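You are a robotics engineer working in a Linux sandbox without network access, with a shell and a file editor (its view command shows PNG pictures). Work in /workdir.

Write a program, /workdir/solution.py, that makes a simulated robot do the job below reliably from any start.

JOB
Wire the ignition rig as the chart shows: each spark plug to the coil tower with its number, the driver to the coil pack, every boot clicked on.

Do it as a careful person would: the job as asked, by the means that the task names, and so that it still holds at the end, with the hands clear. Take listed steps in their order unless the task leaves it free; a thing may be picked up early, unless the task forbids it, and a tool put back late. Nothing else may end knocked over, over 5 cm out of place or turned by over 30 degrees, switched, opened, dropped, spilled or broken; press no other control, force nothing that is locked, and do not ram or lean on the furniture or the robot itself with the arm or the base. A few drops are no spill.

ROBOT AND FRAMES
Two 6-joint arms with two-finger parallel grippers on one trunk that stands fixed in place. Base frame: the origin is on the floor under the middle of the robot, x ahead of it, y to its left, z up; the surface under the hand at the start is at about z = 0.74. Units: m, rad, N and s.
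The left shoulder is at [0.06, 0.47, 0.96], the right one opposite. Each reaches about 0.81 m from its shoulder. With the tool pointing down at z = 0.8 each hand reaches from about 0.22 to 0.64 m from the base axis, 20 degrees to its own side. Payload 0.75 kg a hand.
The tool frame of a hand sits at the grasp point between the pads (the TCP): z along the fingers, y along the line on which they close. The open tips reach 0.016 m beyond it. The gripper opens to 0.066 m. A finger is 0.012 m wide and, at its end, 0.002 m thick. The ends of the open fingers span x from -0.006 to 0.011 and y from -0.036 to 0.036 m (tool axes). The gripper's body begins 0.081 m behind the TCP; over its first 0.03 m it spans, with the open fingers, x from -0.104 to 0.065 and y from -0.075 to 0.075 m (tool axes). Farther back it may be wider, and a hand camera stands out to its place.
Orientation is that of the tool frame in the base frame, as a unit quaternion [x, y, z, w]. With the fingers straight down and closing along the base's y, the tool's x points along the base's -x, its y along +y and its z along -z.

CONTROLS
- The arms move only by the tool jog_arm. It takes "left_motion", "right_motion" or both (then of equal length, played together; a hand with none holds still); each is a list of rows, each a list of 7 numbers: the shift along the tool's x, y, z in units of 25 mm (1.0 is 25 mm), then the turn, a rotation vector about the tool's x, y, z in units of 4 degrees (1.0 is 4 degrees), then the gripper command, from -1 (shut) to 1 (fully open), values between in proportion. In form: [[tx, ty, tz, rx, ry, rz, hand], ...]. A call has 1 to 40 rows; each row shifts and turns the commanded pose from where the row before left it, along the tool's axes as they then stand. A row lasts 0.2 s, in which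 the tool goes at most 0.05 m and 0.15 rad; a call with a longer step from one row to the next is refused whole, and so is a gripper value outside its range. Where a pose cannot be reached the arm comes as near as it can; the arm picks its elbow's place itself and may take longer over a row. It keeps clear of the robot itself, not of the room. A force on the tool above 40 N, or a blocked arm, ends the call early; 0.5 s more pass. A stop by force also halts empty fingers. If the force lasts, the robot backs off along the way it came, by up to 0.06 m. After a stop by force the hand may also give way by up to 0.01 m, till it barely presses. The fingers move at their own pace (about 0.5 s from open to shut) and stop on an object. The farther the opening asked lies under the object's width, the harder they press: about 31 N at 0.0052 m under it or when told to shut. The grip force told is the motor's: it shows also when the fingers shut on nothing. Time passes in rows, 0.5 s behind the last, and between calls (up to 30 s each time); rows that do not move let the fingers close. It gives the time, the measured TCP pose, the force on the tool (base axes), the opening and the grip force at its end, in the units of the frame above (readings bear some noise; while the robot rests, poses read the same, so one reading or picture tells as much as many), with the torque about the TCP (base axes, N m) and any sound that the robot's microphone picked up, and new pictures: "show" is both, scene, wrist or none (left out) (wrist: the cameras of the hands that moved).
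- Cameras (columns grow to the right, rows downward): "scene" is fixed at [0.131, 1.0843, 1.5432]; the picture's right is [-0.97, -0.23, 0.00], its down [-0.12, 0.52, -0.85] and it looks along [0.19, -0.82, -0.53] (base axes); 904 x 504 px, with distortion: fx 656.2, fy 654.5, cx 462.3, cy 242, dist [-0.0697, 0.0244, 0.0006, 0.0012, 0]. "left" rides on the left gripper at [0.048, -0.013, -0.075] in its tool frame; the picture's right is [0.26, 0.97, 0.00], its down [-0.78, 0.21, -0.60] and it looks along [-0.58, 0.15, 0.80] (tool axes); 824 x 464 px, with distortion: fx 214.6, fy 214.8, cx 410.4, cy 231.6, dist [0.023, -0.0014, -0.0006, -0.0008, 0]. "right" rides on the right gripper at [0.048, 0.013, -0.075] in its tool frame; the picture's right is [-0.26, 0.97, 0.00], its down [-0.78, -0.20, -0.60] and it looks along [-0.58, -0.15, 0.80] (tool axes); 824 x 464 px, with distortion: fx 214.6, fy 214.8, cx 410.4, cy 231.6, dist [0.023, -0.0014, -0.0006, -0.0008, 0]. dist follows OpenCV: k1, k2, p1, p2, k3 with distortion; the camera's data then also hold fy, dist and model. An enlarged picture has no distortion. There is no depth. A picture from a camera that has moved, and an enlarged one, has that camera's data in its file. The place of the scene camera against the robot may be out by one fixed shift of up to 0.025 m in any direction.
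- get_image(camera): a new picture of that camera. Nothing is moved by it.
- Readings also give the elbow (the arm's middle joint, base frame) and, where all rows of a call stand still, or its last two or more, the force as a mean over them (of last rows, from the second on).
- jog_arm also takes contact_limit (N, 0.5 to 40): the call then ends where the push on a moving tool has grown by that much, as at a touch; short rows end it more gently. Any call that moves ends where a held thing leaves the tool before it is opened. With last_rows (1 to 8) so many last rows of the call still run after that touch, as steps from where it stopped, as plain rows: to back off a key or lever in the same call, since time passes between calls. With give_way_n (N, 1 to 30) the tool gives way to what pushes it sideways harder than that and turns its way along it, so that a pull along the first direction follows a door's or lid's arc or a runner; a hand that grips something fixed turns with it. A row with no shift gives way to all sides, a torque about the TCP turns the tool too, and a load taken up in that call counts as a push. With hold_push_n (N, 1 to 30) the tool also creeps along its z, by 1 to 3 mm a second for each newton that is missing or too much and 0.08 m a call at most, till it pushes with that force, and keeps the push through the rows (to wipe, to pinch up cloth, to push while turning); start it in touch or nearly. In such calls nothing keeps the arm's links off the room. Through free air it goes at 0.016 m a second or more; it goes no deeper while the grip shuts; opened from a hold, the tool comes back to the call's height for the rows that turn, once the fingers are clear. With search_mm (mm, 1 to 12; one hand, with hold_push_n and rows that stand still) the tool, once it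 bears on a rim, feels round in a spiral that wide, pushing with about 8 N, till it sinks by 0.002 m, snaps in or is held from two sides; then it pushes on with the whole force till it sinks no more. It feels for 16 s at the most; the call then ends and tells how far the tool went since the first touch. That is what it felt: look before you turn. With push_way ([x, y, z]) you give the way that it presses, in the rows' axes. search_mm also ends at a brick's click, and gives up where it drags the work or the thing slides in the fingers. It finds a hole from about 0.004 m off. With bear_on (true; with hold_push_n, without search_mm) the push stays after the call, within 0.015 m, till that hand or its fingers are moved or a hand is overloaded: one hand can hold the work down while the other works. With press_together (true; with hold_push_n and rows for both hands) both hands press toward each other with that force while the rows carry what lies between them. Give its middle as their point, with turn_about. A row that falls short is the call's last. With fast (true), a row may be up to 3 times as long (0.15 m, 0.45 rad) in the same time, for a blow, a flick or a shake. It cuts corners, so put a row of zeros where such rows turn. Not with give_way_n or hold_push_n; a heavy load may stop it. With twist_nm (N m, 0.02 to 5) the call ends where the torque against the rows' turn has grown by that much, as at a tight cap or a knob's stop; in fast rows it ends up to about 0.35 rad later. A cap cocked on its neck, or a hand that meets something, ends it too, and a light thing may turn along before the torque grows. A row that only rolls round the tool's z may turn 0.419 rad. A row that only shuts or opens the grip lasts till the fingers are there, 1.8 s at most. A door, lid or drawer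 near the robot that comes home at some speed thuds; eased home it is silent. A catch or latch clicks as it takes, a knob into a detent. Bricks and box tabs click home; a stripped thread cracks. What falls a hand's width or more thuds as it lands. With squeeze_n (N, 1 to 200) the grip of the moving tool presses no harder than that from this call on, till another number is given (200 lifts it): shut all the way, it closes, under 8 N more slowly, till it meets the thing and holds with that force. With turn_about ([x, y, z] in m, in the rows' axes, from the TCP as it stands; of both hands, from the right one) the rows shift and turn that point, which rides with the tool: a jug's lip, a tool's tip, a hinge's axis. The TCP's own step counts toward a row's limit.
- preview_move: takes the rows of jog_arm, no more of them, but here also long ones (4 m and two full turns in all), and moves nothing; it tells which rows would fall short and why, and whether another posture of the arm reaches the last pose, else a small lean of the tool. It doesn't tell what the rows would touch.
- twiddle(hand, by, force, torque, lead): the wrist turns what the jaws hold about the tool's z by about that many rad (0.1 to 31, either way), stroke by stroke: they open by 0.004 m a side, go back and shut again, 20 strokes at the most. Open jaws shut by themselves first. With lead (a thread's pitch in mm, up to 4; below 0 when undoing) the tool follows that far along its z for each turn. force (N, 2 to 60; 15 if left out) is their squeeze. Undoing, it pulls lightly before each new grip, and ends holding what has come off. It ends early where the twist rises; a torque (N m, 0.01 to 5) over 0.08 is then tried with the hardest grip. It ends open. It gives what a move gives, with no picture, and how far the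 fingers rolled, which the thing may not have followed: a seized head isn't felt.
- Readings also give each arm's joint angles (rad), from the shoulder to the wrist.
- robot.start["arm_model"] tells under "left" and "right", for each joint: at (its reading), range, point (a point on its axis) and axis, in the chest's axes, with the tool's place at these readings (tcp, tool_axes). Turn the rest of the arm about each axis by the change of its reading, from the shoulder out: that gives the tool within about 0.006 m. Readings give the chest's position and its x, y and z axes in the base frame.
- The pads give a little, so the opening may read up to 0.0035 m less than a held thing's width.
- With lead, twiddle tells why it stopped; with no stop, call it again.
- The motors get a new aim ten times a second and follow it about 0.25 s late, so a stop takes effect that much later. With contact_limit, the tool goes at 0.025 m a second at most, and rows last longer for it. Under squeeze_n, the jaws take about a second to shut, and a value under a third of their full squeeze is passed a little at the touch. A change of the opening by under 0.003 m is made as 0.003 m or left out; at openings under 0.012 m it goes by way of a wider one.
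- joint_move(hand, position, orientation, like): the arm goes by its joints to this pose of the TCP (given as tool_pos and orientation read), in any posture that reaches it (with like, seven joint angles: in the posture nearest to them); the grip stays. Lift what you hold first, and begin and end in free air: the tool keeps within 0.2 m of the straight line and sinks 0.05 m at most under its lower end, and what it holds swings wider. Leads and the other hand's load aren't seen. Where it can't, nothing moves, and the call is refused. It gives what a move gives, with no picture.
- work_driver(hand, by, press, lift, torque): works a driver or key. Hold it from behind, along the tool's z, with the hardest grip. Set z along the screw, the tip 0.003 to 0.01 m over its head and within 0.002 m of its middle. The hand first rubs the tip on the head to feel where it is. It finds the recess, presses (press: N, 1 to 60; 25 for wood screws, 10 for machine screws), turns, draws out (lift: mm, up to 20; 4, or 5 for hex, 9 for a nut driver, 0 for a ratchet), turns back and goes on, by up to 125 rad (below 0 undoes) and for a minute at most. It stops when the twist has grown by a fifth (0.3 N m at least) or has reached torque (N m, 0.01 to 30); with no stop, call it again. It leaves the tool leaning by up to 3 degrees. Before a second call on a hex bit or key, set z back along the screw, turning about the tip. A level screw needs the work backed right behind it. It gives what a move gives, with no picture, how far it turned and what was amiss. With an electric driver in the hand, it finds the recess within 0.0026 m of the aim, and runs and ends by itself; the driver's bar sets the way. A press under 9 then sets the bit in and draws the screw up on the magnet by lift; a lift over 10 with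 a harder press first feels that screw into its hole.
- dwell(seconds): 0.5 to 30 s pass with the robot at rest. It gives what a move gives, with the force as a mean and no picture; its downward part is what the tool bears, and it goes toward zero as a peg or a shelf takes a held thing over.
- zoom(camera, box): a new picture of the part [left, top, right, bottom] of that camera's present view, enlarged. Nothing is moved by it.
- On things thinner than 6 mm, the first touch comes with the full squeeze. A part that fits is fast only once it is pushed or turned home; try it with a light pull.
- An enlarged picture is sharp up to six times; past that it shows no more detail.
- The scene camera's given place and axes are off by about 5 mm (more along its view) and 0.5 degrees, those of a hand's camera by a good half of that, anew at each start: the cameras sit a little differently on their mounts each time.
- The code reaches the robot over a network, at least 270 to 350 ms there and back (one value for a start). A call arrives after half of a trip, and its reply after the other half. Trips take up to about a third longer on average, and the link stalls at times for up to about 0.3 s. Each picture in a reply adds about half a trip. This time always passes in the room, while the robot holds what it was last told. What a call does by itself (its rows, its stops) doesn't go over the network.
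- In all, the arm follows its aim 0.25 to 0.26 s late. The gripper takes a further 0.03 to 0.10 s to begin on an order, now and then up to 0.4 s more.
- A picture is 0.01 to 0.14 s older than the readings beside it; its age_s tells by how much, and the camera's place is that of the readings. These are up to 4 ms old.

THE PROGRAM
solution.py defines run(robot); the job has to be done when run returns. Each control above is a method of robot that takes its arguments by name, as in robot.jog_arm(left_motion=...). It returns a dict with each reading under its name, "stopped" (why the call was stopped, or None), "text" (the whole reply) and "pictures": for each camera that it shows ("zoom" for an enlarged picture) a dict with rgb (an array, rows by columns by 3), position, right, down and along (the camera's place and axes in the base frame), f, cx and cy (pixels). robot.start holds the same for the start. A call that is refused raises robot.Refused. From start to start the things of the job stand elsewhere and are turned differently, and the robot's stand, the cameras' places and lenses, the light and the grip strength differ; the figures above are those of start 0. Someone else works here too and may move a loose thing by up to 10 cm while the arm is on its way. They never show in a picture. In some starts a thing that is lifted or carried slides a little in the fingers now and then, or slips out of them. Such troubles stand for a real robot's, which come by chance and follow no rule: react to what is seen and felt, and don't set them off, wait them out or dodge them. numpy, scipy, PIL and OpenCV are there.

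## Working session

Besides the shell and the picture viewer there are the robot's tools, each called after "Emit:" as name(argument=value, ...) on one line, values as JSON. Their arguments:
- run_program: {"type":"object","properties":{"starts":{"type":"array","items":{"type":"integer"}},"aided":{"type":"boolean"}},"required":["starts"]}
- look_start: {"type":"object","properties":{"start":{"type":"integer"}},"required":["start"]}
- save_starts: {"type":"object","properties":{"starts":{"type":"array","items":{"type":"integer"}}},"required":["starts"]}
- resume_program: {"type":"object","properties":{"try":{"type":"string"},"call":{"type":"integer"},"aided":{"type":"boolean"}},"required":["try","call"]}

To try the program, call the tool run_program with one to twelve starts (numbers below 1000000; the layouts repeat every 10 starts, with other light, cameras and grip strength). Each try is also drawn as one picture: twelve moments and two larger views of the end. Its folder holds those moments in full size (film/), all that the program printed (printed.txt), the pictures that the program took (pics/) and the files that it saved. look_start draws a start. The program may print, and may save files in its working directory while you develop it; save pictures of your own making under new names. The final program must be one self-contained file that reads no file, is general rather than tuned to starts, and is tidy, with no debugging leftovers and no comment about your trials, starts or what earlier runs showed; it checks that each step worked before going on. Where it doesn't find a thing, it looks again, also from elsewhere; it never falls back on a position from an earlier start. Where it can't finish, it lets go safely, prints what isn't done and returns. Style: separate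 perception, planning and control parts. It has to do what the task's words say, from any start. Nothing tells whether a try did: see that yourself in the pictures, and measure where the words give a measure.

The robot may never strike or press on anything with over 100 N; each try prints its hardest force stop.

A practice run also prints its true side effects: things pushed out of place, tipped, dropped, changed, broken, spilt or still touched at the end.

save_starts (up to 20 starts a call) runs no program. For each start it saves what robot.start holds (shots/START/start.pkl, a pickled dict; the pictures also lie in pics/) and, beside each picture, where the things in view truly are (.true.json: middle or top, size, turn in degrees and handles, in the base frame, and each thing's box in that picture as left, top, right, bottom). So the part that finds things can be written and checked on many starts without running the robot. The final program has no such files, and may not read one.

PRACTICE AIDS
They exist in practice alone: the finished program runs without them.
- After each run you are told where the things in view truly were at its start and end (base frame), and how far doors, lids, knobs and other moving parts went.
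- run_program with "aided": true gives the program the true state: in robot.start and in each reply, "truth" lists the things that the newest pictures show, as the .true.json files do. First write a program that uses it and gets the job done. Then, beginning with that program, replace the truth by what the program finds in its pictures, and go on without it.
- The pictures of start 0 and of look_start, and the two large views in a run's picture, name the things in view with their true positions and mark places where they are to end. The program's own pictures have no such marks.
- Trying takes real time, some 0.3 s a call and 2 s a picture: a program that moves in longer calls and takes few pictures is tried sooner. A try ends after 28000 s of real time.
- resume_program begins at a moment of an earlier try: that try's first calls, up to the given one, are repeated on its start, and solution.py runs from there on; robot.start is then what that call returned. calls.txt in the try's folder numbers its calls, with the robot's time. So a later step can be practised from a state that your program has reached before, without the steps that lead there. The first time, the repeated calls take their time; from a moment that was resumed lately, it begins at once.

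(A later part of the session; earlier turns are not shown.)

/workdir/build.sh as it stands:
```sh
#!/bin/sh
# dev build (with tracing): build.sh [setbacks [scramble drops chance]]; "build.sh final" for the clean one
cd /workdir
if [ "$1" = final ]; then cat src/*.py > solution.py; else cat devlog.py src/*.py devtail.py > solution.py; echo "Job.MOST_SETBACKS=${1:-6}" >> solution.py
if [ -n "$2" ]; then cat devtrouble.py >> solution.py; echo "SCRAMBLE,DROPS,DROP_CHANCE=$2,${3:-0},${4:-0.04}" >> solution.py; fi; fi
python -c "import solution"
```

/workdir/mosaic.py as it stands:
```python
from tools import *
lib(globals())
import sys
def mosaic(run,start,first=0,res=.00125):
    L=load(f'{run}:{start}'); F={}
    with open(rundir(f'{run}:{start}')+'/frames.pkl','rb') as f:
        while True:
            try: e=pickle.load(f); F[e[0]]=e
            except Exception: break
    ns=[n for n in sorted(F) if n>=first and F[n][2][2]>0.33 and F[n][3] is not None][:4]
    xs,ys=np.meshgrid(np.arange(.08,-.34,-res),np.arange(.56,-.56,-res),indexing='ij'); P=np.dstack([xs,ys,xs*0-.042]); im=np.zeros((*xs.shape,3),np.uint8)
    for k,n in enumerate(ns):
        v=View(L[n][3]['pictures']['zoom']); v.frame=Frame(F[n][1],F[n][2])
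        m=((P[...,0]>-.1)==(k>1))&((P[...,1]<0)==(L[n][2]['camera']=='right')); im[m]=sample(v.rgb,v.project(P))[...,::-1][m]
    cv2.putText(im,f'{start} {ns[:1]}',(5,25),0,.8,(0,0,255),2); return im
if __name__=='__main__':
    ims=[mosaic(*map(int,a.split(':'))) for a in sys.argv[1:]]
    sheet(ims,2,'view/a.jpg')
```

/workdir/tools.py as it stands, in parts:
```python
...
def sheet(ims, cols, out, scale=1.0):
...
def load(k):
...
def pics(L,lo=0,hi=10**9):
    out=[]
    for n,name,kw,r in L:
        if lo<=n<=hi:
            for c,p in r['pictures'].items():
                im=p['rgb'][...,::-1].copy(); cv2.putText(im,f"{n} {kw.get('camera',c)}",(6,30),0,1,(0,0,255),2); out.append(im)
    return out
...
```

View /workdir/view/a.jpg

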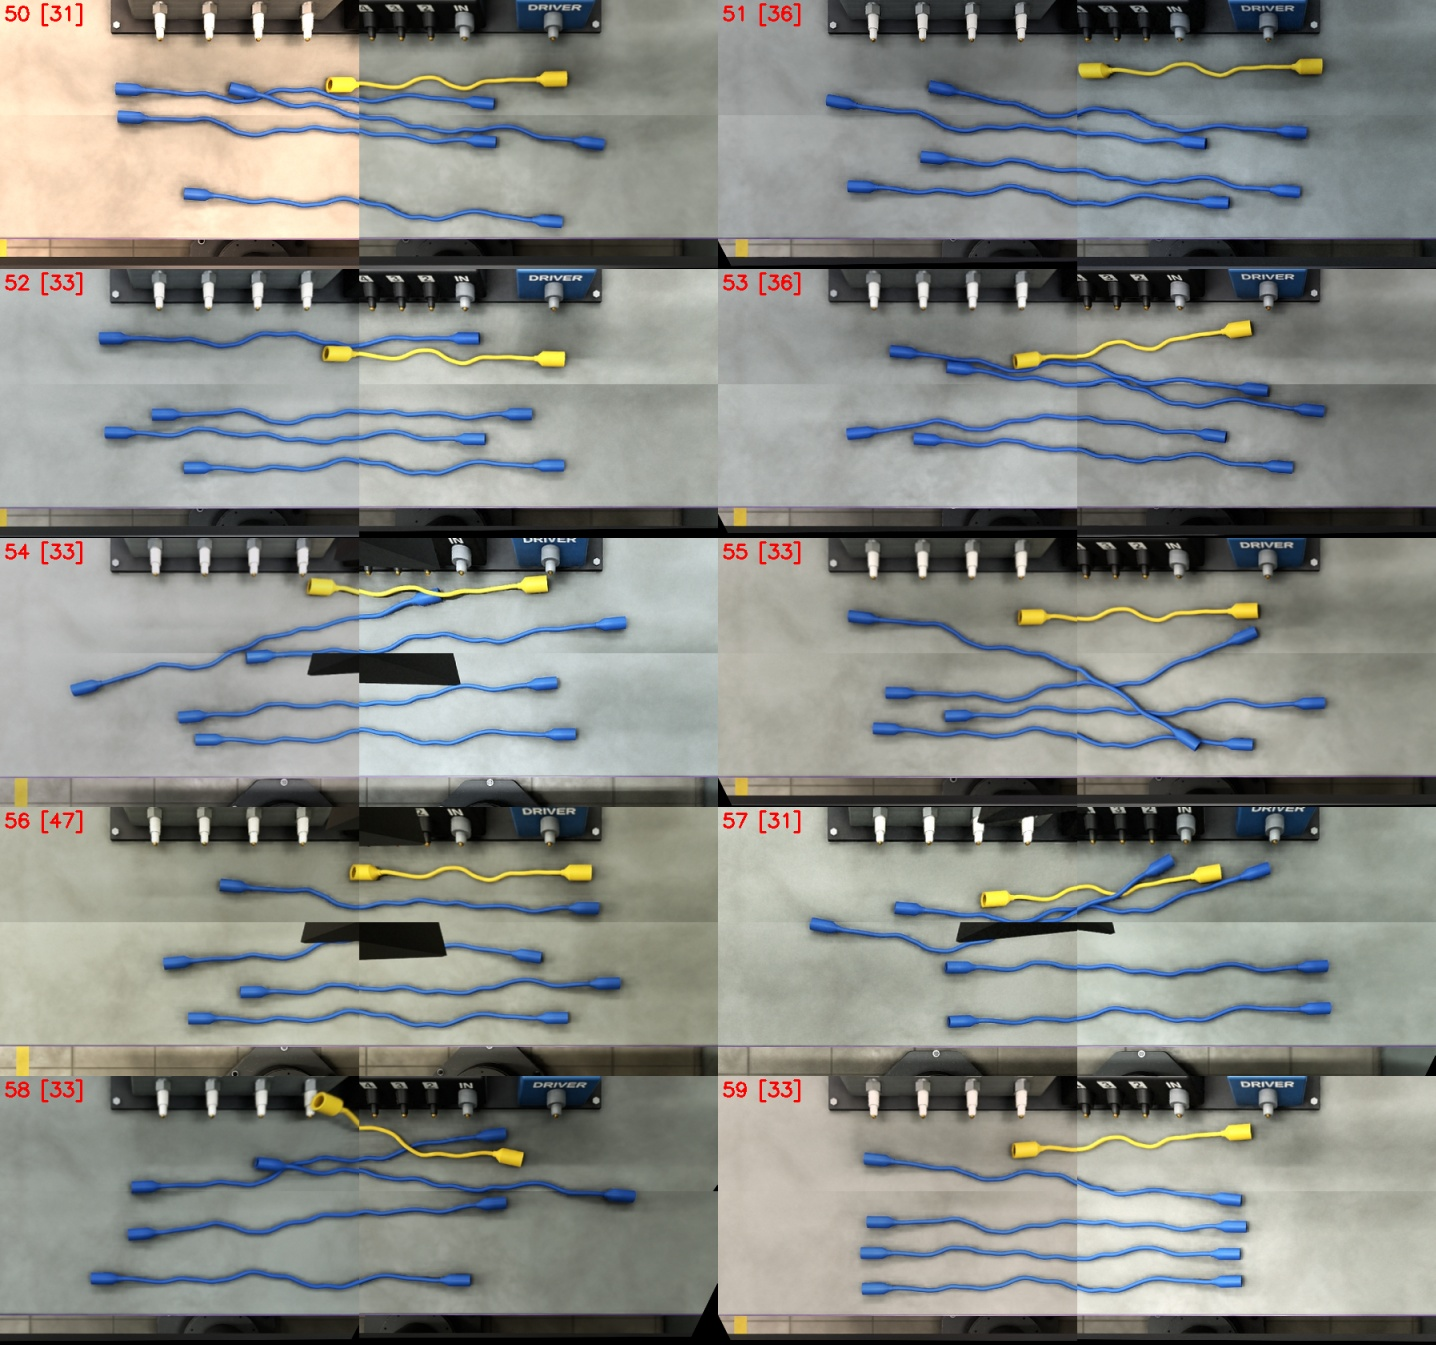

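```bash
cd /workdir && python - <<'E'
p='src/a_geometry.py'; s=open(p).read()
doc='''"""Wires the ignition rig: each spark plug to the tower with its number, the driver to the coil pack.

The hands first look at the rig from several sides, which corrects the arms' readings and shows
the numbers. A blue lead is then taken by both ends, a short tug telling which two boots belong
together, and is clicked onto a plug and its tower. The yellow lead follows. Each boot has to be
heard to click and seen to sit home, and all ten are looked at once more at the end.

The parts, in order: geometry, shapes, perception, planning, control.
"""

'''
if not s.startswith('"""'): open(p,'w').write(doc+s)
E
./build.sh final && python - <<'E'
import ast,re,collections
s=open('/workdir/solution.py').read(); t=ast.parse(s)
names=set()
for n in ast.walk(t):
    if isinstance(n,(ast.FunctionDef,ast.ClassDef)): names.add(n.name)
for n in t.body:
    if isinstance(n,ast.Assign):
        names|={m.id for m in ast.walk(n.targets[0]) if isinstance(m,ast.Name)}
for n in ast.walk(t):
    if isinstance(n,ast.Attribute) and isinstance(n.ctx,ast.Store): names.add(n.attr)
print('unused',[n for n in names if len(re.findall(r'\b'+n+r'\b',s))<2])
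for f in ast.walk(t):
    if isinstance(f,ast.FunctionDef):
        st={m.id for m in ast.walk(f) if isinstance(m,ast.Name) and isinstance(m.ctx,ast.Store)}|{a.arg for a in f.args.args}
        ld={m.id for m in ast.walk(f) if isinstance(m,ast.Name) and isinstance(m.ctx,ast.Load)}
        if st-ld-{'_','self'}: print(f.name,st-ld-{'_','self'})
print([ (i+1,len(l)) for i,l in enumerate(s.splitlines()) if len(l)>120], len(s.splitlines()))
E
./build.sh 25; tail -3 solution.py | cut -c1-120
```

```text
unused ['__call__', '__matmul__']
rough_rig_frame {'count'}
[(2058, 121)] 2171
    global _tr,_R,_fr
    _tr=open('trace.txt','w'); _fr=open('frames.pkl','wb'); _R=_Logged(robot); _run(_R)
Job.MOST_SETBACKS=25
```

Emit:
run_program(starts=[80,81,82,83,84,85,86,87,88,89])

```text
start 80: the program ran to its end; ended at 863 s after 623 calls; force stops 0; side effects: none; picture: runs/019_start80/film.png
truly, at the start (base frame, m): blue lead middle [0.249, -0.032, 0.745]; blue lead boot middle [0.271, 0.24, 0.749], turned -4.0 degrees; blue lead boot middle [0.228, -0.304, 0.749], turned 175.0 degrees; blue lead middle [0.386, -0.098, 0.745]; blue lead boot middle [0.432, 0.171, 0.75], turned 176.0 degrees; blue lead boot middle [0.351, -0.369, 0.749], turned -6.0 degrees; blue lead middle [0.372, 0.071, 0.745]; blue lead boot middle [0.391, 0.344, 0.749], turned -4.0 degrees; blue lead boot middle [0.353, -0.201, 0.749], turned 176.0 degrees; blue lead middle [0.426, 0.074, 0.745]; blue lead boot middle [0.435, 0.347, 0.749], turned -2.0 degrees; blue lead boot middle [0.413, -0.199, 0.749], turned 171.0 degrees; yellow lead middle [0.445, -0.148, 0.746]; yellow lead boot middle [0.442, 0.015, 0.751], turned -179.0 degrees; yellow lead boot middle [0.449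, -0.311, 0.751], turned -179.0 degrees
truly, at the end (base frame, m): blue lead middle [0.365, 0.145, 0.773]; blue lead boot middle [0.486, 0.3, 0.792], turned 89.0 degrees; blue lead middle [0.349, 0.016, 0.766]; blue lead boot middle [0.487, 0.09, 0.792], turned 84.0 degrees; blue lead boot middle [0.487, -0.052, 0.792], turned -91.0 degrees; blue lead middle [0.381, 0.046, 0.765]; blue lead boot middle [0.487, 0.23, 0.792], turned 85.0 degrees; blue lead boot middle [0.487, -0.136, 0.792], turned -105.0 degrees; blue lead middle [0.359, 0.034, 0.764]; blue lead boot middle [0.486, 0.16, 0.792], turned 73.0 degrees; blue lead boot middle [0.487, -0.094, 0.792], turned -110.0 degrees; yellow lead middle [0.403, -0.25, 0.781]; yellow lead boot middle [0.486, -0.184, 0.792], turned -86.0 degrees; yellow lead boot middle [0.487, -0.31, 0.792], turned -115.0 degrees
The rig is wired: all ten boots clicked on and were seen to sit home.

start 81: the program ran to its end; ended at 927 s after 684 calls; force stops 0; side effects: none; picture: runs/019_start81/film.png
truly, at the start (base frame, m): blue lead middle [0.27, 0.099, 0.745]; blue lead boot middle [0.282, 0.372, 0.749], turned -2.0 degrees; blue lead boot middle [0.258, -0.173, 0.749], turned 177.0 degrees; blue lead middle [0.302, -0.012, 0.745]; blue lead boot middle [0.327, 0.26, 0.749], turned -6.0 degrees; blue lead boot middle [0.276, -0.284, 0.749], turned 175.0 degrees; blue lead middle [0.378, 0.135, 0.745]; blue lead boot middle [0.414, 0.406, 0.749], turned -10.0 degrees; blue lead boot middle [0.353, -0.137, 0.749], turned 173.0 degrees; blue lead middle [0.394, -0.022, 0.745]; blue lead boot middle [0.436, 0.247, 0.749], turned -12.0 degrees; blue lead boot middle [0.369, -0.294, 0.749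], turned 175.0 degrees; yellow lead middle [0.467, -0.155, 0.746]; yellow lead boot middle [0.464, 0.008, 0.751], turned -179.0 degrees; yellow lead boot middle [0.47, -0.318, 0.751], turned -179.0 degrees
truly, at the end (base frame, m): blue lead middle [0.365, 0.196, 0.774]; blue lead boot middle [0.487, 0.35, 0.792], turned 87.0 degrees; blue lead boot middle [0.487, 0.04, 0.791], turned -95.0 degrees; blue lead middle [0.357, 0.082, 0.769]; blue lead boot middle [0.487, 0.21, 0.792], turned 89.0 degrees; blue lead boot middle [0.487, -0.044, 0.792], turned -92.0 degrees; blue lead middle [0.381, 0.096, 0.765]; blue lead boot middle [0.486, 0.28, 0.791], turned 84.0 degrees; blue lead boot middle [0.487, -0.086, 0.792], turned -95.0 degrees; blue lead middle [0.352, 0.07, 0.764]; blue lead boot middle [0.487, 0.14, 0.792], turned 78.0 degrees; blue lead boot middle [0.487, -0.002, 0.792], turned -92.0 degrees; yellow lead middle [0.403, -0.199, 0.78]; yellow lead boot middle [0.487, -0.134, 0.792], turned -75.0 degrees; yellow lead boot middle [0.487, -0.26, 0.792], turned -96.0 degrees
The rig is wired: all ten boots clicked on and were seen to sit home.

start 82: the program ran to its end; ended at 844 s after 600 calls; force stops 0; side effects: none; picture: runs/019_start82/film.png
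truly, at the start (base frame, m): blue lead middle [0.265, -0.033, 0.745]; blue lead boot middle [0.264, 0.24, 0.749], turned 0.0 degrees; blue lead boot middle [0.267, -0.306, 0.749], turned 180.0 degrees; blue lead middle [0.314, 0.089, 0.745]; blue lead boot middle [0.319, 0.362, 0.749], turned -1.0 degrees; blue lead boot middle [0.308, -0.184, 0.749], turned 179.0 degrees; blue lead middle [0.347, 0.017, 0.745]; blue lead boot middle [0.347, 0.289, 0.749], turned 0.0 degrees; blue lead boot middle [0.347, -0.257, 0.749], turned -180.0 degrees; blue lead middle [0.466, 0.098, 0.745]; blue lead boot middle [0.467, 0.372, 0.749], turned 0.0 degrees; blue lead boot middle [0.466, -0.174, 0.749], turned 180.0 degrees; yellow lead middle [0.438, -0.143, 0.746]; yellow lead boot middle [0.442, 0.019, 0.751], turned 179.0 degrees; yellow lead boot middle [0.434, -0.307, 0.751], turned 179.0 degrees
truly, at the end (base frame, m): blue lead middle [0.365, 0.145, 0.774]; blue lead boot middle [0.487, 0.3, 0.792], turned 84.0 degrees; blue lead boot middle [0.487, -0.01, 0.792], turned -177.0 degrees; blue lead middle [0.356, 0.032, 0.77]; blue lead boot middle [0.487, 0.16, 0.792], turned 72.0 degrees; blue lead boot middle [0.487, -0.094, 0.792], turned -89.0 degrees; blue lead middle [0.381, 0.045, 0.767]; blue lead boot middle [0.487, 0.229, 0.792], turned 85.0 degrees; blue lead boot middle [0.487, -0.136, 0.792], turned -109.0 degrees; blue lead middle [0.352, 0.019, 0.764]; blue lead boot middle [0.487, -0.052, 0.792], turned 95.0 degrees; yellow lead middle [0.403, -0.25, 0.78]; yellow lead boot middle [0.486, -0.184, 0.792], turned -79.0 degrees; yellow lead boot middle [0.487, -0.31, 0.792], turned -114.0 degrees
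The rig is wired: all ten boots clicked on and were seen to sit home.

start 83: the program ran to its end; ended at 859 s after 615 calls; force stops 0; side effects: none; picture: runs/019_start83/film.png
truly, at the start (base frame, m): blue lead middle [0.384, -0.051, 0.745]; blue lead boot middle [0.418, 0.221, 0.749], turned -6.0 degrees; blue lead boot middle [0.353, -0.322, 0.749], turned 173.0 degrees; blue lead middle [0.287, -0.001, 0.745]; blue lead boot middle [0.307, 0.271, 0.749], turned -5.0 degrees; blue lead boot middle [0.265, -0.273, 0.749], turned 176.0 degrees; blue lead middle [0.331, 0.103, 0.745]; blue lead boot middle [0.318, 0.375, 0.749], turned 6.0 degrees; blue lead boot middle [0.314, -0.169, 0.749], turned 172.0 degrees; blue lead middle [0.415, 0.037, 0.745]; blue lead boot middle [0.443, 0.308, 0.749], turned -6.0 degrees; blue lead boot middle [0.386, -0.234, 0.749], turned 173.0 degrees; yellow lead middle [0.455, -0.047, 0.746]; yellow lead boot middle [0.432, 0.114, 0.751], turned -173.0 degrees; yellow lead boot middle [0.478, -0.209, 0.751], turned -172.0 degrees
truly, at the end (base frame, m): blue lead middle [0.351, 0.074, 0.764]; blue lead boot middle [0.487, 0.141, 0.792], turned -91.0 degrees; blue lead boot middle [0.487, -0.002, 0.792], turned -93.0 degrees; blue lead middle [0.378, 0.097, 0.776]; blue lead boot middle [0.487, -0.086, 0.792], turned -93.0 degrees; blue lead middle [0.365, 0.195, 0.773]; blue lead boot middle [0.486, 0.35, 0.792], turned 88.0 degrees; blue lead boot middle [0.487, 0.04, 0.792], turned -91.0 degrees; blue lead middle [0.358, 0.081, 0.768]; blue lead boot middle [0.487, 0.21, 0.792], turned 80.0 degrees; blue lead boot middle [0.487, -0.044, 0.791], turned -112.0 degrees; yellow lead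 middle [0.402, -0.2, 0.781]; yellow lead boot middle [0.486, -0.134, 0.792], turned -87.0 degrees; yellow lead boot middle [0.487, -0.26, 0.792], turned -92.0 degrees
The rig is wired: all ten boots clicked on and were seen to sit home.

start 84: the program ran to its end; ended at 1059 s after 733 calls; force stops 0; side effects: none; picture: runs/019_start84/film.png
truly, at the start (base frame, m): blue lead middle [0.313, -0.002, 0.745]; blue lead boot middle [0.31, 0.272, 0.749], turned 1.0 degrees; blue lead boot middle [0.316, -0.274, 0.749], turned -180.0 degrees; blue lead middle [0.371, 0.026, 0.745]; blue lead boot middle [0.346, 0.298, 0.749], turned 5.0 degrees; blue lead boot middle [0.394, -0.246, 0.749], turned -175.0 degrees; blue lead middle [0.461, 0.2, 0.745]; blue lead boot middle [0.392, 0.464, 0.749], turned 15.0 degrees; blue lead boot middle [0.53, -0.064, 0.749], turned 15.0 degrees; blue lead middle [0.464, -0.08, 0.745]; blue lead boot middle [0.44, 0.192, 0.749], turned 5.0 degrees; blue lead boot middle [0.489, -0.352, 0.749], turned -175.0 degrees; yellow lead middle [0.54, -0.068, 0.752]; yellow lead boot middle [0.547, 0.095, 0.751], turned 172.0 degrees; yellow lead boot middle [0.549, -0.23, 0.751], turned 8.0 degrees
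truly, at the end (base frame, m): blue lead middle [0.416, 0.196, 0.772]; blue lead boot middle [0.537, 0.35, 0.792], turned 88.0 degrees; blue lead boot middle [0.537, 0.04, 0.792], turned -91.0 degrees; blue lead middle [0.428, 0.097, 0.771]; blue lead boot middle [0.537, 0.279, 0.792], turned 86.0 degrees; blue lead boot middle [0.537, -0.086, 0.792], turned -94.0 degrees; blue lead middle [0.399, 0.071, 0.768]; blue lead boot middle [0.537, 0.14, 0.792], turned -90.0 degrees; blue lead middle [0.41, 0.084, 0.761]; blue lead boot middle [0.536, 0.21, 0.792], turned 81.0 degrees; blue lead boot middle [0.537, -0.044, 0.792], turned -94.0 degrees; yellow lead middle [0.452, -0.2, 0.797]; yellow lead boot middle [0.537, -0.134, 0.792], turned 92.0 degrees; yellow lead boot middle [0.537, -0.26, 0.793], turned 89.0 degrees
Trying again: a blue boot is no longer where it was.
The rig is wired: all ten boots clicked on and were seen to sit home.

start 85: the program ran to its end; ended at 881 s after 678 calls; force stops 1, the hardest at 40 N; side effects: none; picture: runs/019_start85/film.png
truly, at the start (base frame, m): blue lead middle [0.264, 0.061, 0.745]; blue lead boot middle [0.276, 0.334, 0.749], turned -2.0 degrees; blue lead boot middle [0.252, -0.211, 0.749], turned 170.0 degrees; blue lead middle [0.307, -0.05, 0.745]; blue lead boot middle [0.297, 0.223, 0.749], turned 2.0 degrees; blue lead boot middle [0.315, -0.323, 0.749], turned -178.0 degrees; blue lead middle [0.381, 0.111, 0.747]; blue lead boot middle [0.451, 0.373, 0.749], turned -2.0 degrees; blue lead boot middle [0.261, -0.132, 0.757], turned 65.0 degrees; blue lead middle [0.351, 0.044, 0.745]; blue lead boot middle [0.332, 0.315, 0.749], turned -1.0 degrees; blue lead boot middle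 [0.419, -0.218, 0.749], turned -159.0 degrees; yellow lead middle [0.456, -0.056, 0.746]; yellow lead boot middle [0.451, 0.107, 0.751], turned -179.0 degrees; yellow lead boot middle [0.459, -0.219, 0.751], turned -179.0 degrees
truly, at the end (base frame, m): blue lead middle [0.366, 0.196, 0.773]; blue lead boot middle [0.487, 0.35, 0.792], turned 89.0 degrees; blue lead boot middle [0.487, 0.04, 0.792], turned -90.0 degrees; blue lead middle [0.379, 0.095, 0.772]; blue lead boot middle [0.486, 0.279, 0.792], turned 126.0 degrees; blue lead boot middle [0.487, -0.086, 0.792], turned -87.0 degrees; blue lead middle [0.35, 0.073, 0.767]; blue lead boot middle [0.487, -0.003, 0.791], turned -91.0 degrees; blue lead middle [0.36, 0.084, 0.762]; blue lead boot middle [0.487, 0.21, 0.791], turned 70.0 degrees; blue lead boot middle [0.487, -0.044, 0.792], turned -94.0 degrees; yellow lead middle [0.403, -0.2, 0.782]; yellow lead boot middle [0.487, -0.134, 0.792], turned -95.0 degrees; yellow lead boot middle [0.487, -0.26, 0.792], turned -95.0 degrees
The rig is wired: all ten boots clicked on and were seen to sit home.

start 86: the program ran to its end; ended at 879 s after 651 calls; force stops 0; side effects: none; picture: runs/019_start86/film.png
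truly, at the start (base frame, m): blue lead middle [0.294, 0.009, 0.745]; blue lead boot middle [0.294, 0.283, 0.749], turned 0.0 degrees; blue lead boot middle [0.294, -0.263, 0.749], turned 180.0 degrees; blue lead middle [0.342, -0.071, 0.745]; blue lead boot middle [0.335, 0.202, 0.749], turned 1.0 degrees; blue lead boot middle [0.348, -0.344, 0.749], turned -179.0 degrees; blue lead middle [0.478, -0.038, 0.745]; blue lead boot middle [0.501, 0.234, 0.749], turned -5.0 degrees; blue lead boot middle [0.466, -0.311, 0.749], turned 179.0 degrees; blue lead middle [0.401, 0.049, 0.745]; blue lead boot middle [0.381, 0.321, 0.749], turned 6.0 degrees; blue lead boot middle [0.392, -0.223, 0.749], turned 170.0 degrees; yellow lead middle [0.522, -0.136, 0.746]; yellow lead boot middle [0.522, 0.027, 0.751], turned 180.0 degrees; yellow lead boot middle [0.521, -0.299, 0.751], turned -180.0 degrees
truly, at the end (base frame, m): blue lead middle [0.415, 0.195, 0.776]; blue lead boot middle [0.537, 0.35, 0.792], turned 88.0 degrees; blue lead boot middle [0.536, 0.04, 0.792], turned -91.0 degrees; blue lead middle [0.406, 0.082, 0.77]; blue lead boot middle [0.537, 0.21, 0.792], turned 83.0 degrees; blue lead boot middle [0.537, -0.044, 0.792], turned -93.0 degrees; blue lead middle [0.401, 0.079, 0.765]; blue lead boot middle [0.537, 0.14, 0.792], turned 82.0 degrees; blue lead boot middle [0.537, -0.003, 0.792], turned -93.0 degrees; blue lead middle [0.431, 0.097, 0.767]; blue lead boot middle [0.536, 0.279, 0.792], turned 88.0 degrees; blue lead boot middle [0.537, -0.086, 0.792], turned -90.0 degrees; yellow lead middle [0.453, -0.2, 0.78]; yellow lead boot middle [0.536, -0.134, 0.792], turned 84.0 degrees; yellow lead boot middle [0.537, -0.26, 0.792], turned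 106.0 degrees
The rig is wired: all ten boots clicked on and were seen to sit home.

start 87: the program ran to its end; ended at 940 s after 652 calls; force stops 0; side effects: none; picture: runs/019_start87/film.png
truly, at the start (base frame, m): blue lead middle [0.299, -0.158, 0.745]; blue lead boot middle [0.29, 0.115, 0.749], turned 2.0 degrees; blue lead boot middle [0.309, -0.431, 0.749], turned -178.0 degrees; blue lead middle [0.373, -0.154, 0.745]; blue lead boot middle [0.374, 0.12, 0.749], turned 0.0 degrees; blue lead boot middle [0.374, -0.427, 0.749], turned -177.0 degrees; blue lead middle [0.442, 0.065, 0.747]; blue lead boot middle [0.438, 0.331, 0.749], turned -11.0 degrees; blue lead boot middle [0.529, -0.188, 0.751], turned -98.0 degrees; blue lead middle [0.47, -0.071, 0.745]; blue lead boot middle [0.465, 0.201, 0.749], turned -4.0 degrees; blue lead boot middle [0.521, -0.337, 0.749], turned -162.0 degrees; yellow lead middle [0.496, -0.099, 0.746]; yellow lead boot middle [0.481, 0.063, 0.751], turned -179.0 degrees; yellow lead boot middle [0.517, -0.261, 0.751], turned -171.0 degrees
truly, at the end (base frame, m): blue lead middle [0.415, 0.095, 0.774]; blue lead boot middle [0.537, 0.25, 0.792], turned 80.0 degrees; blue lead boot middle [0.536, -0.06, 0.792], turned 97.0 degrees; blue lead middle [0.429, -0.007, 0.765]; blue lead boot middle [0.536, 0.178, 0.791], turned 88.0 degrees; blue lead boot middle [0.536, -0.186, 0.792], turned 121.0 degrees; blue lead middle [0.408, -0.016, 0.77]; blue lead boot middle [0.537, 0.11, 0.792], turned 96.0 degrees; blue lead middle [0.402, -0.028, 0.764]; blue lead boot middle [0.537, 0.04, 0.792], turned -55.0 degrees; blue lead boot middle [0.537, -0.102, 0.792], turned -106.0 degrees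; yellow lead middle [0.453, -0.3, 0.783]; yellow lead boot middle [0.537, -0.234, 0.792], turned -101.0 degrees; yellow lead boot middle [0.537, -0.36, 0.792], turned 101.0 degrees
The rig is wired: all ten boots clicked on and were seen to sit home.

start 88: the program ran to its end; ended at 998 s after 689 calls; force stops 0; side effects: none; picture: runs/019_start88/film.png
truly, at the start (base frame, m): blue lead middle [0.256, 0.061, 0.745]; blue lead boot middle [0.258, 0.335, 0.749], turned 0.0 degrees; blue lead boot middle [0.255, -0.211, 0.749], turned 179.0 degrees; blue lead middle [0.41, -0.194, 0.745]; blue lead boot middle [0.436, 0.078, 0.751], turned -173.0 degrees; blue lead boot middle [0.388, -0.466, 0.749], turned 174.0 degrees; blue lead middle [0.351, 0.006, 0.745]; blue lead boot middle [0.328, 0.277, 0.749], turned 5.0 degrees; blue lead boot middle [0.374, -0.267, 0.749], turned -175.0 degrees; blue lead middle [0.437, 0.003, 0.745]; blue lead boot middle [0.402, 0.273, 0.749], turned 3.0 degrees; blue lead boot middle [0.481, -0.266, 0.749], turned -174.0 degrees; yellow lead middle [0.472, -0.133, 0.759]; yellow lead boot middle [0.506, 0.019, 0.802], turned 38.0 degrees; yellow lead boot middle [0.448, -0.292, 0.751], turned 168.0 degrees
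truly, at the end (base frame, m): blue lead middle [0.365, 0.095, 0.772]; blue lead boot middle [0.487, 0.25, 0.791], turned 82.0 degrees; blue lead boot middle [0.487, -0.06, 0.792], turned -94.0 degrees; blue lead middle [0.349, -0.032, 0.767]; blue lead boot middle [0.487, 0.04, 0.792], turned 85.0 degrees; blue lead boot middle [0.487, -0.102, 0.792], turned 93.0 degrees; blue lead middle [0.381, -0.004, 0.766]; blue lead boot middle [0.487, 0.18, 0.792], turned 86.0 degrees; blue lead boot middle [0.486, -0.186, 0.792], turned -133.0 degrees; blue lead middle [0.36, -0.018, 0.765]; blue lead boot middle [0.487, 0.11, 0.792], turned -86.0 degrees; blue lead boot middle [0.487, -0.144, 0.792], turned 91.0 degrees; yellow lead middle [0.404, -0.305, 0.781]; yellow lead boot middle [0.487, -0.234, 0.792], turned -88.0 degrees; yellow lead boot middle [0.487, -0.36, 0.792], turned -88.0 degrees
The rig is wired: all ten boots clicked on and were seen to sit home.

start 89: the program ran to its end; ended at 986 s after 705 calls; force stops 2, the hardest at 40 N; side effects: none; picture: runs/019_start89/film.png
truly, at the start (base frame, m): blue lead middle [0.248, 0.078, 0.745]; blue lead boot middle [0.243, 0.351, 0.749], turned 1.0 degrees; blue lead boot middle [0.254, -0.195, 0.749], turned -179.0 degrees; blue lead middle [0.298, 0.081, 0.745]; blue lead boot middle [0.299, 0.354, 0.749], turned 0.0 degrees; blue lead boot middle [0.297, -0.192, 0.749], turned 180.0 degrees; blue lead middle [0.343, 0.071, 0.745]; blue lead boot middle [0.347, 0.344, 0.749], turned -1.0 degrees; blue lead boot middle [0.34, -0.202, 0.749], turned 179.0 degrees; blue lead middle [0.413, 0.078, 0.745]; blue lead boot middle [0.444, 0.349, 0.749], turned -6.0 degrees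; blue lead boot middle [0.383, -0.194, 0.749], turned 173.0 degrees; yellow lead middle [0.473, -0.046, 0.746]; yellow lead boot middle [0.46, 0.116, 0.751], turned -175.0 degrees; yellow lead boot middle [0.486, -0.209, 0.751], turned -175.0 degrees
truly, at the end (base frame, m): blue lead middle [0.365, 0.196, 0.774]; blue lead boot middle [0.487, 0.35, 0.792], turned 84.0 degrees; blue lead boot middle [0.487, 0.04, 0.792], turned -90.0 degrees; blue lead middle [0.378, 0.097, 0.776]; blue lead boot middle [0.487, 0.28, 0.792], turned 92.0 degrees; blue lead boot middle [0.487, -0.086, 0.792], turned -97.0 degrees; blue lead middle [0.358, 0.086, 0.768]; blue lead boot middle [0.487, 0.21, 0.792], turned 83.0 degrees; blue lead boot middle [0.487, -0.044, 0.792], turned -93.0 degrees; blue lead middle [0.353, 0.071, 0.763]; blue lead boot middle [0.487, 0.14, 0.792], turned 79.0 degrees; blue lead boot middle [0.487, -0.003, 0.791], turned -94.0 degrees; yellow lead middle [0.403, -0.2, 0.781]; yellow lead boot middle [0.487, -0.134, 0.792], turned -86.0 degrees; yellow lead boot middle [0.487, -0.26, 0.792], turned -95.0 degrees
The rig is wired: all ten boots clicked on and were seen to sit home.
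```

```bash
cd /workdir && rm -rf old19 && cp -r src old19 && for s in 80 81 82 83 84 85 86 87 88 89; do echo "$s: $(grep -a PUSH runs/019_start$s/trace.txt | awk '{printf "%s:%s/%s/%s ", $3, ($4=="click"?"":"NO"), $10,$12}') pops $(grep -ac 'HEARD.*pop' runs/019_start$s/trace.txt) thud $(grep -ac 'HEARD.*thud' runs/019_start$s/trace.txt)"; done; for r in 019_start85 019_start89; do echo == $r; grep -a -B6 -A2 "STOP.*force on" runs/$r/trace.txt | sed -E 's/ +/ /g; s/stopped in.*//' | cut -c1-130; done
```

```text
80: 3:/20/31 5:/16/30 2:/13/33 6:/15/33 1:/16/33 7:/14/30 0:/20/31 4:/14/31 8:/11/27 9:/14/29  pops 0 thud 0
81: 3:/16/36 5:/12/35 2:/17/30 2:NO/22/30 2:NO/17/32 6:/10/32 1:/17/31 7:/13/32 0:/14/33 4:NO/28/40 4:/13/34 8:/13/29 9:/14/26  pops 0 thud 0
82: 3:/14/34 5:/11/31 2:/18/31 6:/8/30 1:/17/31 7:/10/31 0:/11/33 4:/11/33 8:/14/30 9:/12/29  pops 0 thud 0
83: 3:/20/31 5:/12/33 2:/17/32 6:/13/32 1:/18/32 7:/11/31 0:/17/32 4:/13/37 8:/11/29 9:/14/33  pops 0 thud 0
84: 3:/13/34 5:/16/38 2:/17/31 6:/12/38 1:/12/32 7:/15/34 0:/14/35 4:/14/39 8:/14/32 9:/15/31  pops 0 thud 0
85: 3:/14/33 5:/12/31 2:/17/34 6:/16/33 1:/14/31 7:/16/30 0:/21/34 4:/21/36 4:NO/26/36 4:NO/11/34 8:/15/30 9:/12/32  pops 0 thud 0
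86: 3:/12/33 5:/13/37 2:/17/31 6:/9/38 1:/14/35 7:/12/30 0:/12/33 0:NO/25/32 0:NO/22/33 4:/14/36 8:/16/33 9:/14/34  pops 0 thud 0
87: 3:/17/32 5:/16/34 2:/18/36 6:/13/32 1:/13/32 7:/11/27 0:/15/30 4:/13/35 8:/18/32 9:/18/31  pops 0 thud 1
88: 3:/16/33 5:/8/30 2:/19/36 2:NO/26/37 2:NO/24/33 6:/14/32 1:/16/31 7:/16/34 0:/16/31 4:/11/33 8:/17/34 9:/11/26  pops 0 thud 0
89: 3:/14/35 5:/14/31 2:/18/33 6:/12/35 1:/12/34 7:/13/27 0:/22/34 4:NO/12/31 4:/27/35 4:NO/24/37 4:NO/26/34 8:/13/28 9:/18/32  pops 0 thud 0
== 019_start85
498 send -> ~ [15.8 0.2 -0.1] [ 0.2 -0. ] [-22.7 -25.2 -2.3] [-15.3 -17.4 -31.8 -13.4 11.1 -6.8] 2.8 None
499 send -> ~ [15.8 0.2 -0.1] [ 0.1 -0. ] [-23.3 -22.6 -2.1] [-20.9 -20.9 -23. -17.7 2.4 -5.4] 4.7 None
500 send -> ~ [15.7 0.2 -0.1] [ 0.1 -0.1] [-15. -7.9 -0.4] [-25.9 -22.1 -18.9 -22.5 -2.2 -3.9] 6.3 None
501 send -> ~ [15.8 0.3 -0.1] [ 0.2 -0.1] [-23. -20.1 -1.2] [-30.6 -23.8 -17.6 -28.1 -6. -0.6] 8.0 None
502 send -> ~ [15.7 0.4 0.1] [ 0.2 -0.1] [-25.1 -19.6 -0.3] [-35.9 -24.6 -14.7 -32.9 -10.2 1. ] 9.7 None
503 send -> ~ [15.9 0.6 -0.1] [0.1 0. ] [-4.2 15. 3.3] [-40.8 -24.8 -15. -35.1 -8.3 -1.5] 10.6 None
504 send -> STOP [15.7 -0. 0.2] [0. 0.] [-11.6 -17.8 -2.8] [0. 0. 0. 0. 0. 0.] -0.6 
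505 PUSH 4 NOCLICK steps 9 depth 15.9 push 11 reading 34 off 0.6 after [15.6 -0. 0.2]
508 see_post right 4
== 019_start89
438 send -> ~ [ 9.3 0.5 -0.2] [-0.1 -0.1] [-13.6 -10.2 3.7] [-20.9 -13.9 -10. -14.8 -10.9 -3. ] 5.9 None
439 send -> ~ [ 9.6 0.6 -0.3] [-0. -0.1] [-16.4 -12.1 3.1] [-26.7 -13.7 -13.3 -18. -11.7 -4.3] 7.2 None
440 send -> ~ [10.2 0.6 -0.2] [ 0. -0.] [-5.4 7.1 2.9] [-31.2 -13.7 -16.5 -21. -10. -5.9] 8.2 None
441 send -> ~ [10.6 0.7 -0.3] [0.4 0.1] [-25.3 -18.3 3.1] [-36.5 -13.7 -19.9 -23.9 -9.3 -0.4] 9.4 None
442 send -> ~ [10.7 0.8 -0.2] [ 0.1 -0. ] [-15.6 -3.7 3.2] [-41.8 -14.4 -17.9 -28.4 -10.9 -3.7] 10.9 None
443 send -> ~ [11.1 0.9 -0.4] [0.1 0. ] [-15.3 -1.1 4.1] [-46.7 -16.3 -17.9 -31.8 -11. -5.3] 12.1 None
444 send -> STOP [11.3 0.3 0.1] [0.1 0. ] [ -8.9 -14. -1.2] [0. 0. 0. 0. 0. 0.] 0.2 
445 PUSH 4 NOCLICK steps 10 depth 11.3 push 12 reading 31 off 1.0 after [11.4 0.3 0.1]
446 feel_and_see_held -> True <b [-13.5 0. 17.9] [-50 -1 28] 0.79> w=0.0178
--
501 send -> ~ [14.9 0.6 -1.3] [-0.1 -0.6] [-8.2 23.3 -8.2] [-92.8 -57. -5.4 -31. -2.1 10.3] 19.4 None
502 send -> ~ [14.8 0.6 -1.3] [-0.1 -0.7] [-11.5 20.1 -9. ] [-98.8 -59.2 -4.3 -31.5 -5.4 13. ] 20.7 None
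503 send -> ~ [14.8 0.7 -1.3] [-0.3 -0.9] [-6.4 28.7 -9.7] [-104. -61.2 -4.7 -34.3 -5.9 11.4] 22.0 None
504 send -> ~ [15. 0.8 -1.4] [-0.4 -0.7] [-5.9 31.8 -8.3] [-109.5 -62.7 -5. -31.9 -2.1 6.5] 22.6 None
505 send -> ~ [15. 0.8 -1.4] [-0.3 -0.6] [-4.6 35. -9.6] [-115.7 -63.4 -5.7 -29. 0.5 4.4] 23.4 None
506 send -> ~ [15. 0.8 -1.3] [ 0. -0.5] [ -9.2 29.5 -12.4] [-121.4 -64.7 -4.2 -27.5 1.2 8.4] 24.3 None
507 send -> STOP [14.9 -0.1 -1. ] [ 0.1 -0.7] [ -8.1 -14.8 -1.7] [0. 0. 0. 0. 0. 0.] -1.2 
508 PUSH 4 NOCLICK steps 24 depth 15.0 push 24 reading 37 off 2.1 after [14.9 -0.1 -1.1]
509 feel_and_see_held -> True <b [-15.6 0.4 16.6] [-51 1 25] 0.67> w=0.0168
```

View /workdir/runs/019_start89/film.png

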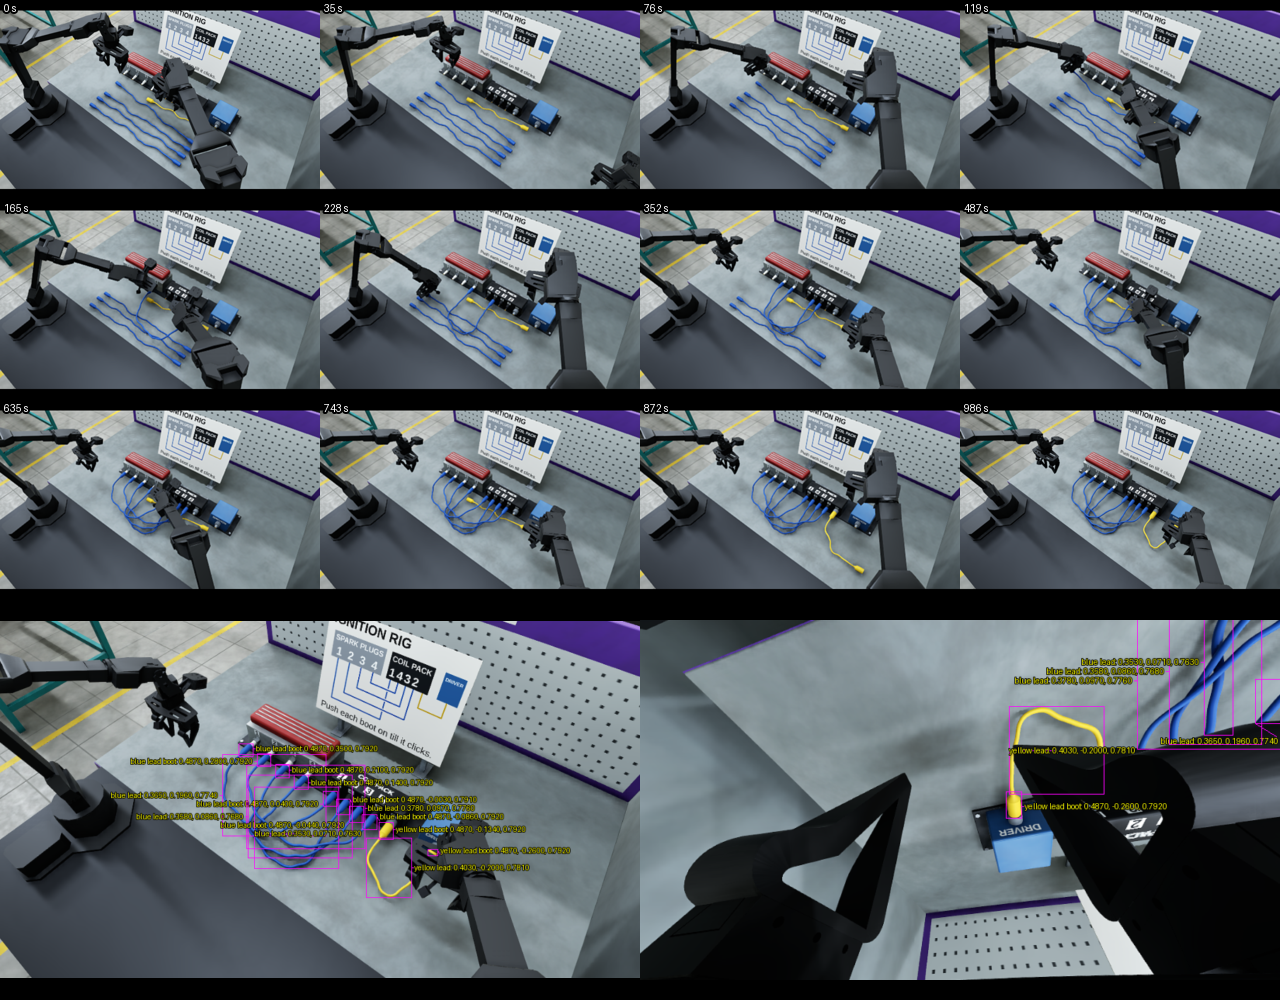

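```bash
cd /workdir && for s in 81 85 86 88 89; do echo == $s; grep -av '~' runs/019_start$s/trace.txt | grep -aE "PUSH|see_post ->|sight_rig|feel_and" | grep -a -B5 -A3 NOCLICK | sed -E 's/ +/ /g; s/steps.*depth/depth/; s/reading.*after//; s/feel_and_see_//' | grep -v held | cut -c1-100; done; echo; grep -av '~' runs/019_start87/trace.txt | grep -av '^      ' | grep -a -B6 -A4 thud | sed -E 's/ +/ /g' | cut -c1-120; for s in 50 51 52 53 54 55 56 57 58 59; do grep -ac NOCLICK runs/016_start$s/trace.txt; done | xargs
```

```text
== 81
201 PUSH 2 click depth 16.8 push 17  [16.8 0.5 -0.4]
205 sight_rig -> True [ 0.2 -0.2 0.2 2.8 -7. 2.5] 12
206 see_post -> <b [ 13.9 169.8 0.6] [57 0 0] 0.99>
235 PUSH 2 NOCLICK depth 24.9 push 22  [24.6 -0. -1. ]
252 PUSH 2 NOCLICK depth 25.8 push 17  [25.8 -0.4 0.7]
256 sight_rig -> True [-0.1 0.1 0.1 0.7 -4.5 0.5] 13
257 see_post -> <b [ 15.9 169.9 0.7] [57 0 -1] 0.99>
--
464 sight_rig -> True [ 0.1 0.5 -0.2 1. -3.6 1.2] 16
465 see_post -> <b [ 15.8 309.7 0.4] [57 0 0] 0.97>
473 sight_rig -> True [ 0.9 0.7 0. 1.3 -2.4 -5.1] 16
503 PUSH 4 NOCLICK depth 13.4 push 28  [13.6 0.2 -1.2]
516 PUSH 4 click depth 16.0 push 13  [15.9 0.7 -0.5]
520 sight_rig -> True [ 0.2 0.4 0.2 -0.1 -1.8 -1.1] 16
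== 85
456 PUSH 4 click depth 16.5 push 21  [16.4 0.1 -0.1]
460 sight_rig -> True [ 0.6 0. 0.3 0.9 -3.1 1.3] 15
461 see_post -> <b [13.7 0.1 1.2] [57 2 2] 0.98>
494 PUSH 4 NOCLICK depth 17.0 push 26  [17. 0.1 -0.3]
505 PUSH 4 NOCLICK depth 15.9 push 11  [15.6 -0. 0.2]
509 sight_rig -> True [ 0.6 0.2 0.2 0.7 -3.2 1. ] 15
510 see_post -> <b [14.8 -0.1 1.1] [57 0 -1] 1.00>
== 86
396 PUSH 0 click depth 15.6 push 12  [15.8 1.4 -1.2]
400 sight_rig -> True [ 0.5 0.1 -0.1 -4.2 -2.3 5. ] 14
401 see_post -> <b [ 15.1 309.3 1. ] [57 -2 6] 0.98>
431 PUSH 0 NOCLICK depth 22.9 push 25  [22.4 0.6 -1.3]
447 PUSH 0 NOCLICK depth 23.9 push 22  [23.5 0.1 -0.2]
451 sight_rig -> True [ 0.2 0.2 -0.4 2.4 -3.8 1.5] 14
452 see_post -> <b [ 16.4 309.8 0.1] [57 0 0] 0.96>
== 88
243 PUSH 2 click depth 15.5 push 19  [15.6 -0.2 -0.3]
247 sight_rig -> True [-0.4 -0.1 -0.5 1.1 -3.5 -0.3] 12
248 see_post -> <b [ 13.7 169.9 0.6] [57 -1 -3] 0.99>
279 PUSH 2 NOCLICK depth 16.4 push 26  [15.8 -0.5 -1.4]
301 PUSH 2 NOCLICK depth 25.2 push 24  [25. -0.8 1.6]
305 sight_rig -> True [-0.4 -0. -0.4 1.2 -2.9 -0.2] 12
306 see_post -> <b [ 15.3 170. 1. ] [57 0 -1] 0.99>
== 89
418 sight_rig -> True [ 0.9 -0.1 -1. -0.4 -4.8 0.3] 14
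419 see_post -> <b [ 15.4 309.4 0.4] [57 0 0] 0.96>
427 sight_rig -> True [-0.1 -0. 0.1 2.7 0.8 -4.3] 14
445 PUSH 4 NOCLICK depth 11.3 push 12  [11.4 0.3 0.1]
469 PUSH 4 click depth 14.8 push 27  [15. -1.4 2.3]
473 sight_rig -> True [ 0.1 -0.3 -0.3 0.8 -5.8 1.5] 14
474 see_post -> <b [13.8 -0. 0.4] [57 5 -4] 0.74>
508 PUSH 4 NOCLICK depth 15.0 push 24  [14.9 -0.1 -1.1]
531 PUSH 4 NOCLICK depth 16.2 push 26  [16.3 -0.1 -0. ]
535 sight_rig -> True [ 0.2 -0.5 -0.2 1.3 -4.4 1.2] 14
536 see_post -> <b [15.6 -0.3 0.6] [57 0 0] 0.97>

62 look_at_boot -> [<y [ -97.1 -201.7 -39.6] [18 54 -1] 0.90> ]
62 choose_grip -> [G(30,8,0.0,16,0) 0.0819]
65 look_at_boot -> [<y [ -96.9 -201.9 -39.5] [19 54 1] 0.84> ]
69 grasp -> <y [ -96.9 -201.9 -39.5] [19 54 1] 0.84>
70 feel_and_see_held -> True <y [-11.7 1.2 19.4] [-49 2 30] 0.66> w=0.0205
71 lay_down right ..
72 HEARD thud
76 lay_down -> <y [ 130.8 -475.3 -38.7] [55 16 0] 1.00>
76 begin_plug_lead [[0 4] [1 7] [2 6] [3 5]]
82 survey -> 
82 check_posts []
0 0 0 0 2 0 0 0 0 0
```

```bash
cd /workdir && grep -ac "HEARD.*thud" runs/01[6789]*/trace.txt | grep -v ':0'; grep -aE "^ *(6[89]|7[0-7])\b" runs/019_start87/calls.txt | cut -c1-100; ls runs/019_start87/film; python - <<'E'
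from tools import *
L=load('19:87')
for n in (71,72,73):
    e=[x for x in L if x[0]==n][0]; print(n,e[1],len(e[2].get('right_motion',[])),e[3]['right_tool_pos'],e[3]['right_wrist_force'],e[3].get('heard'))
import sys; sys.argv=['x']
from mosaic import *
def full(run,start,first):
    L=load(f'{run}:{start}')
    return [i for i in pics(L,first,first+6)][1::2]
ims=full(19,87,54)+full(19,87,76)
sheet(ims,2,'view/a.jpg')
E
```

```text
runs/017_start60/trace.txt:3
runs/017_start64/trace.txt:3
runs/017_start67/trace.txt:2
runs/017_start68/trace.txt:1
runs/017_start69/trace.txt:3
runs/018_start70/trace.txt:2
runs/018_start71/trace.txt:2
runs/018_start72/trace.txt:4
runs/018_start74/trace.txt:4
runs/018_start75/trace.txt:2
runs/018_start76/trace.txt:1
runs/018_start77/trace.txt:7
runs/018_start78/trace.txt:5
runs/019_start87/trace.txt:1
68 137.8 s jog_arm
69 139.4 s jog_arm
70 139.8 s zoom
71 143.2 s jog_arm
72 148.3 s jog_arm
73 150.0 s jog_arm
74 151.1 s joint_move
75 152.6 s jog_arm
76 155.9 s jog_arm
77 159.6 s jog_arm
00_0s.png
01_34s.png
02_76s.png
03_119s.png
04_169s.png
05_237s.png
06_294s.png
07_409s.png
08_560s.png
09_692s.png
10_814s.png
11_940s.png
71 jog_arm 10 [0.4465, -0.283, 0.8671] [-1.4, -0.1, -7.8] None
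72 jog_arm 21 [0.6578, -0.5464, 0.791] [1.8, -1.1, 3.6] thud
73 jog_arm 4 [0.66, -0.5466, 0.77] [-14.0, 3.7, 4.7] None
```

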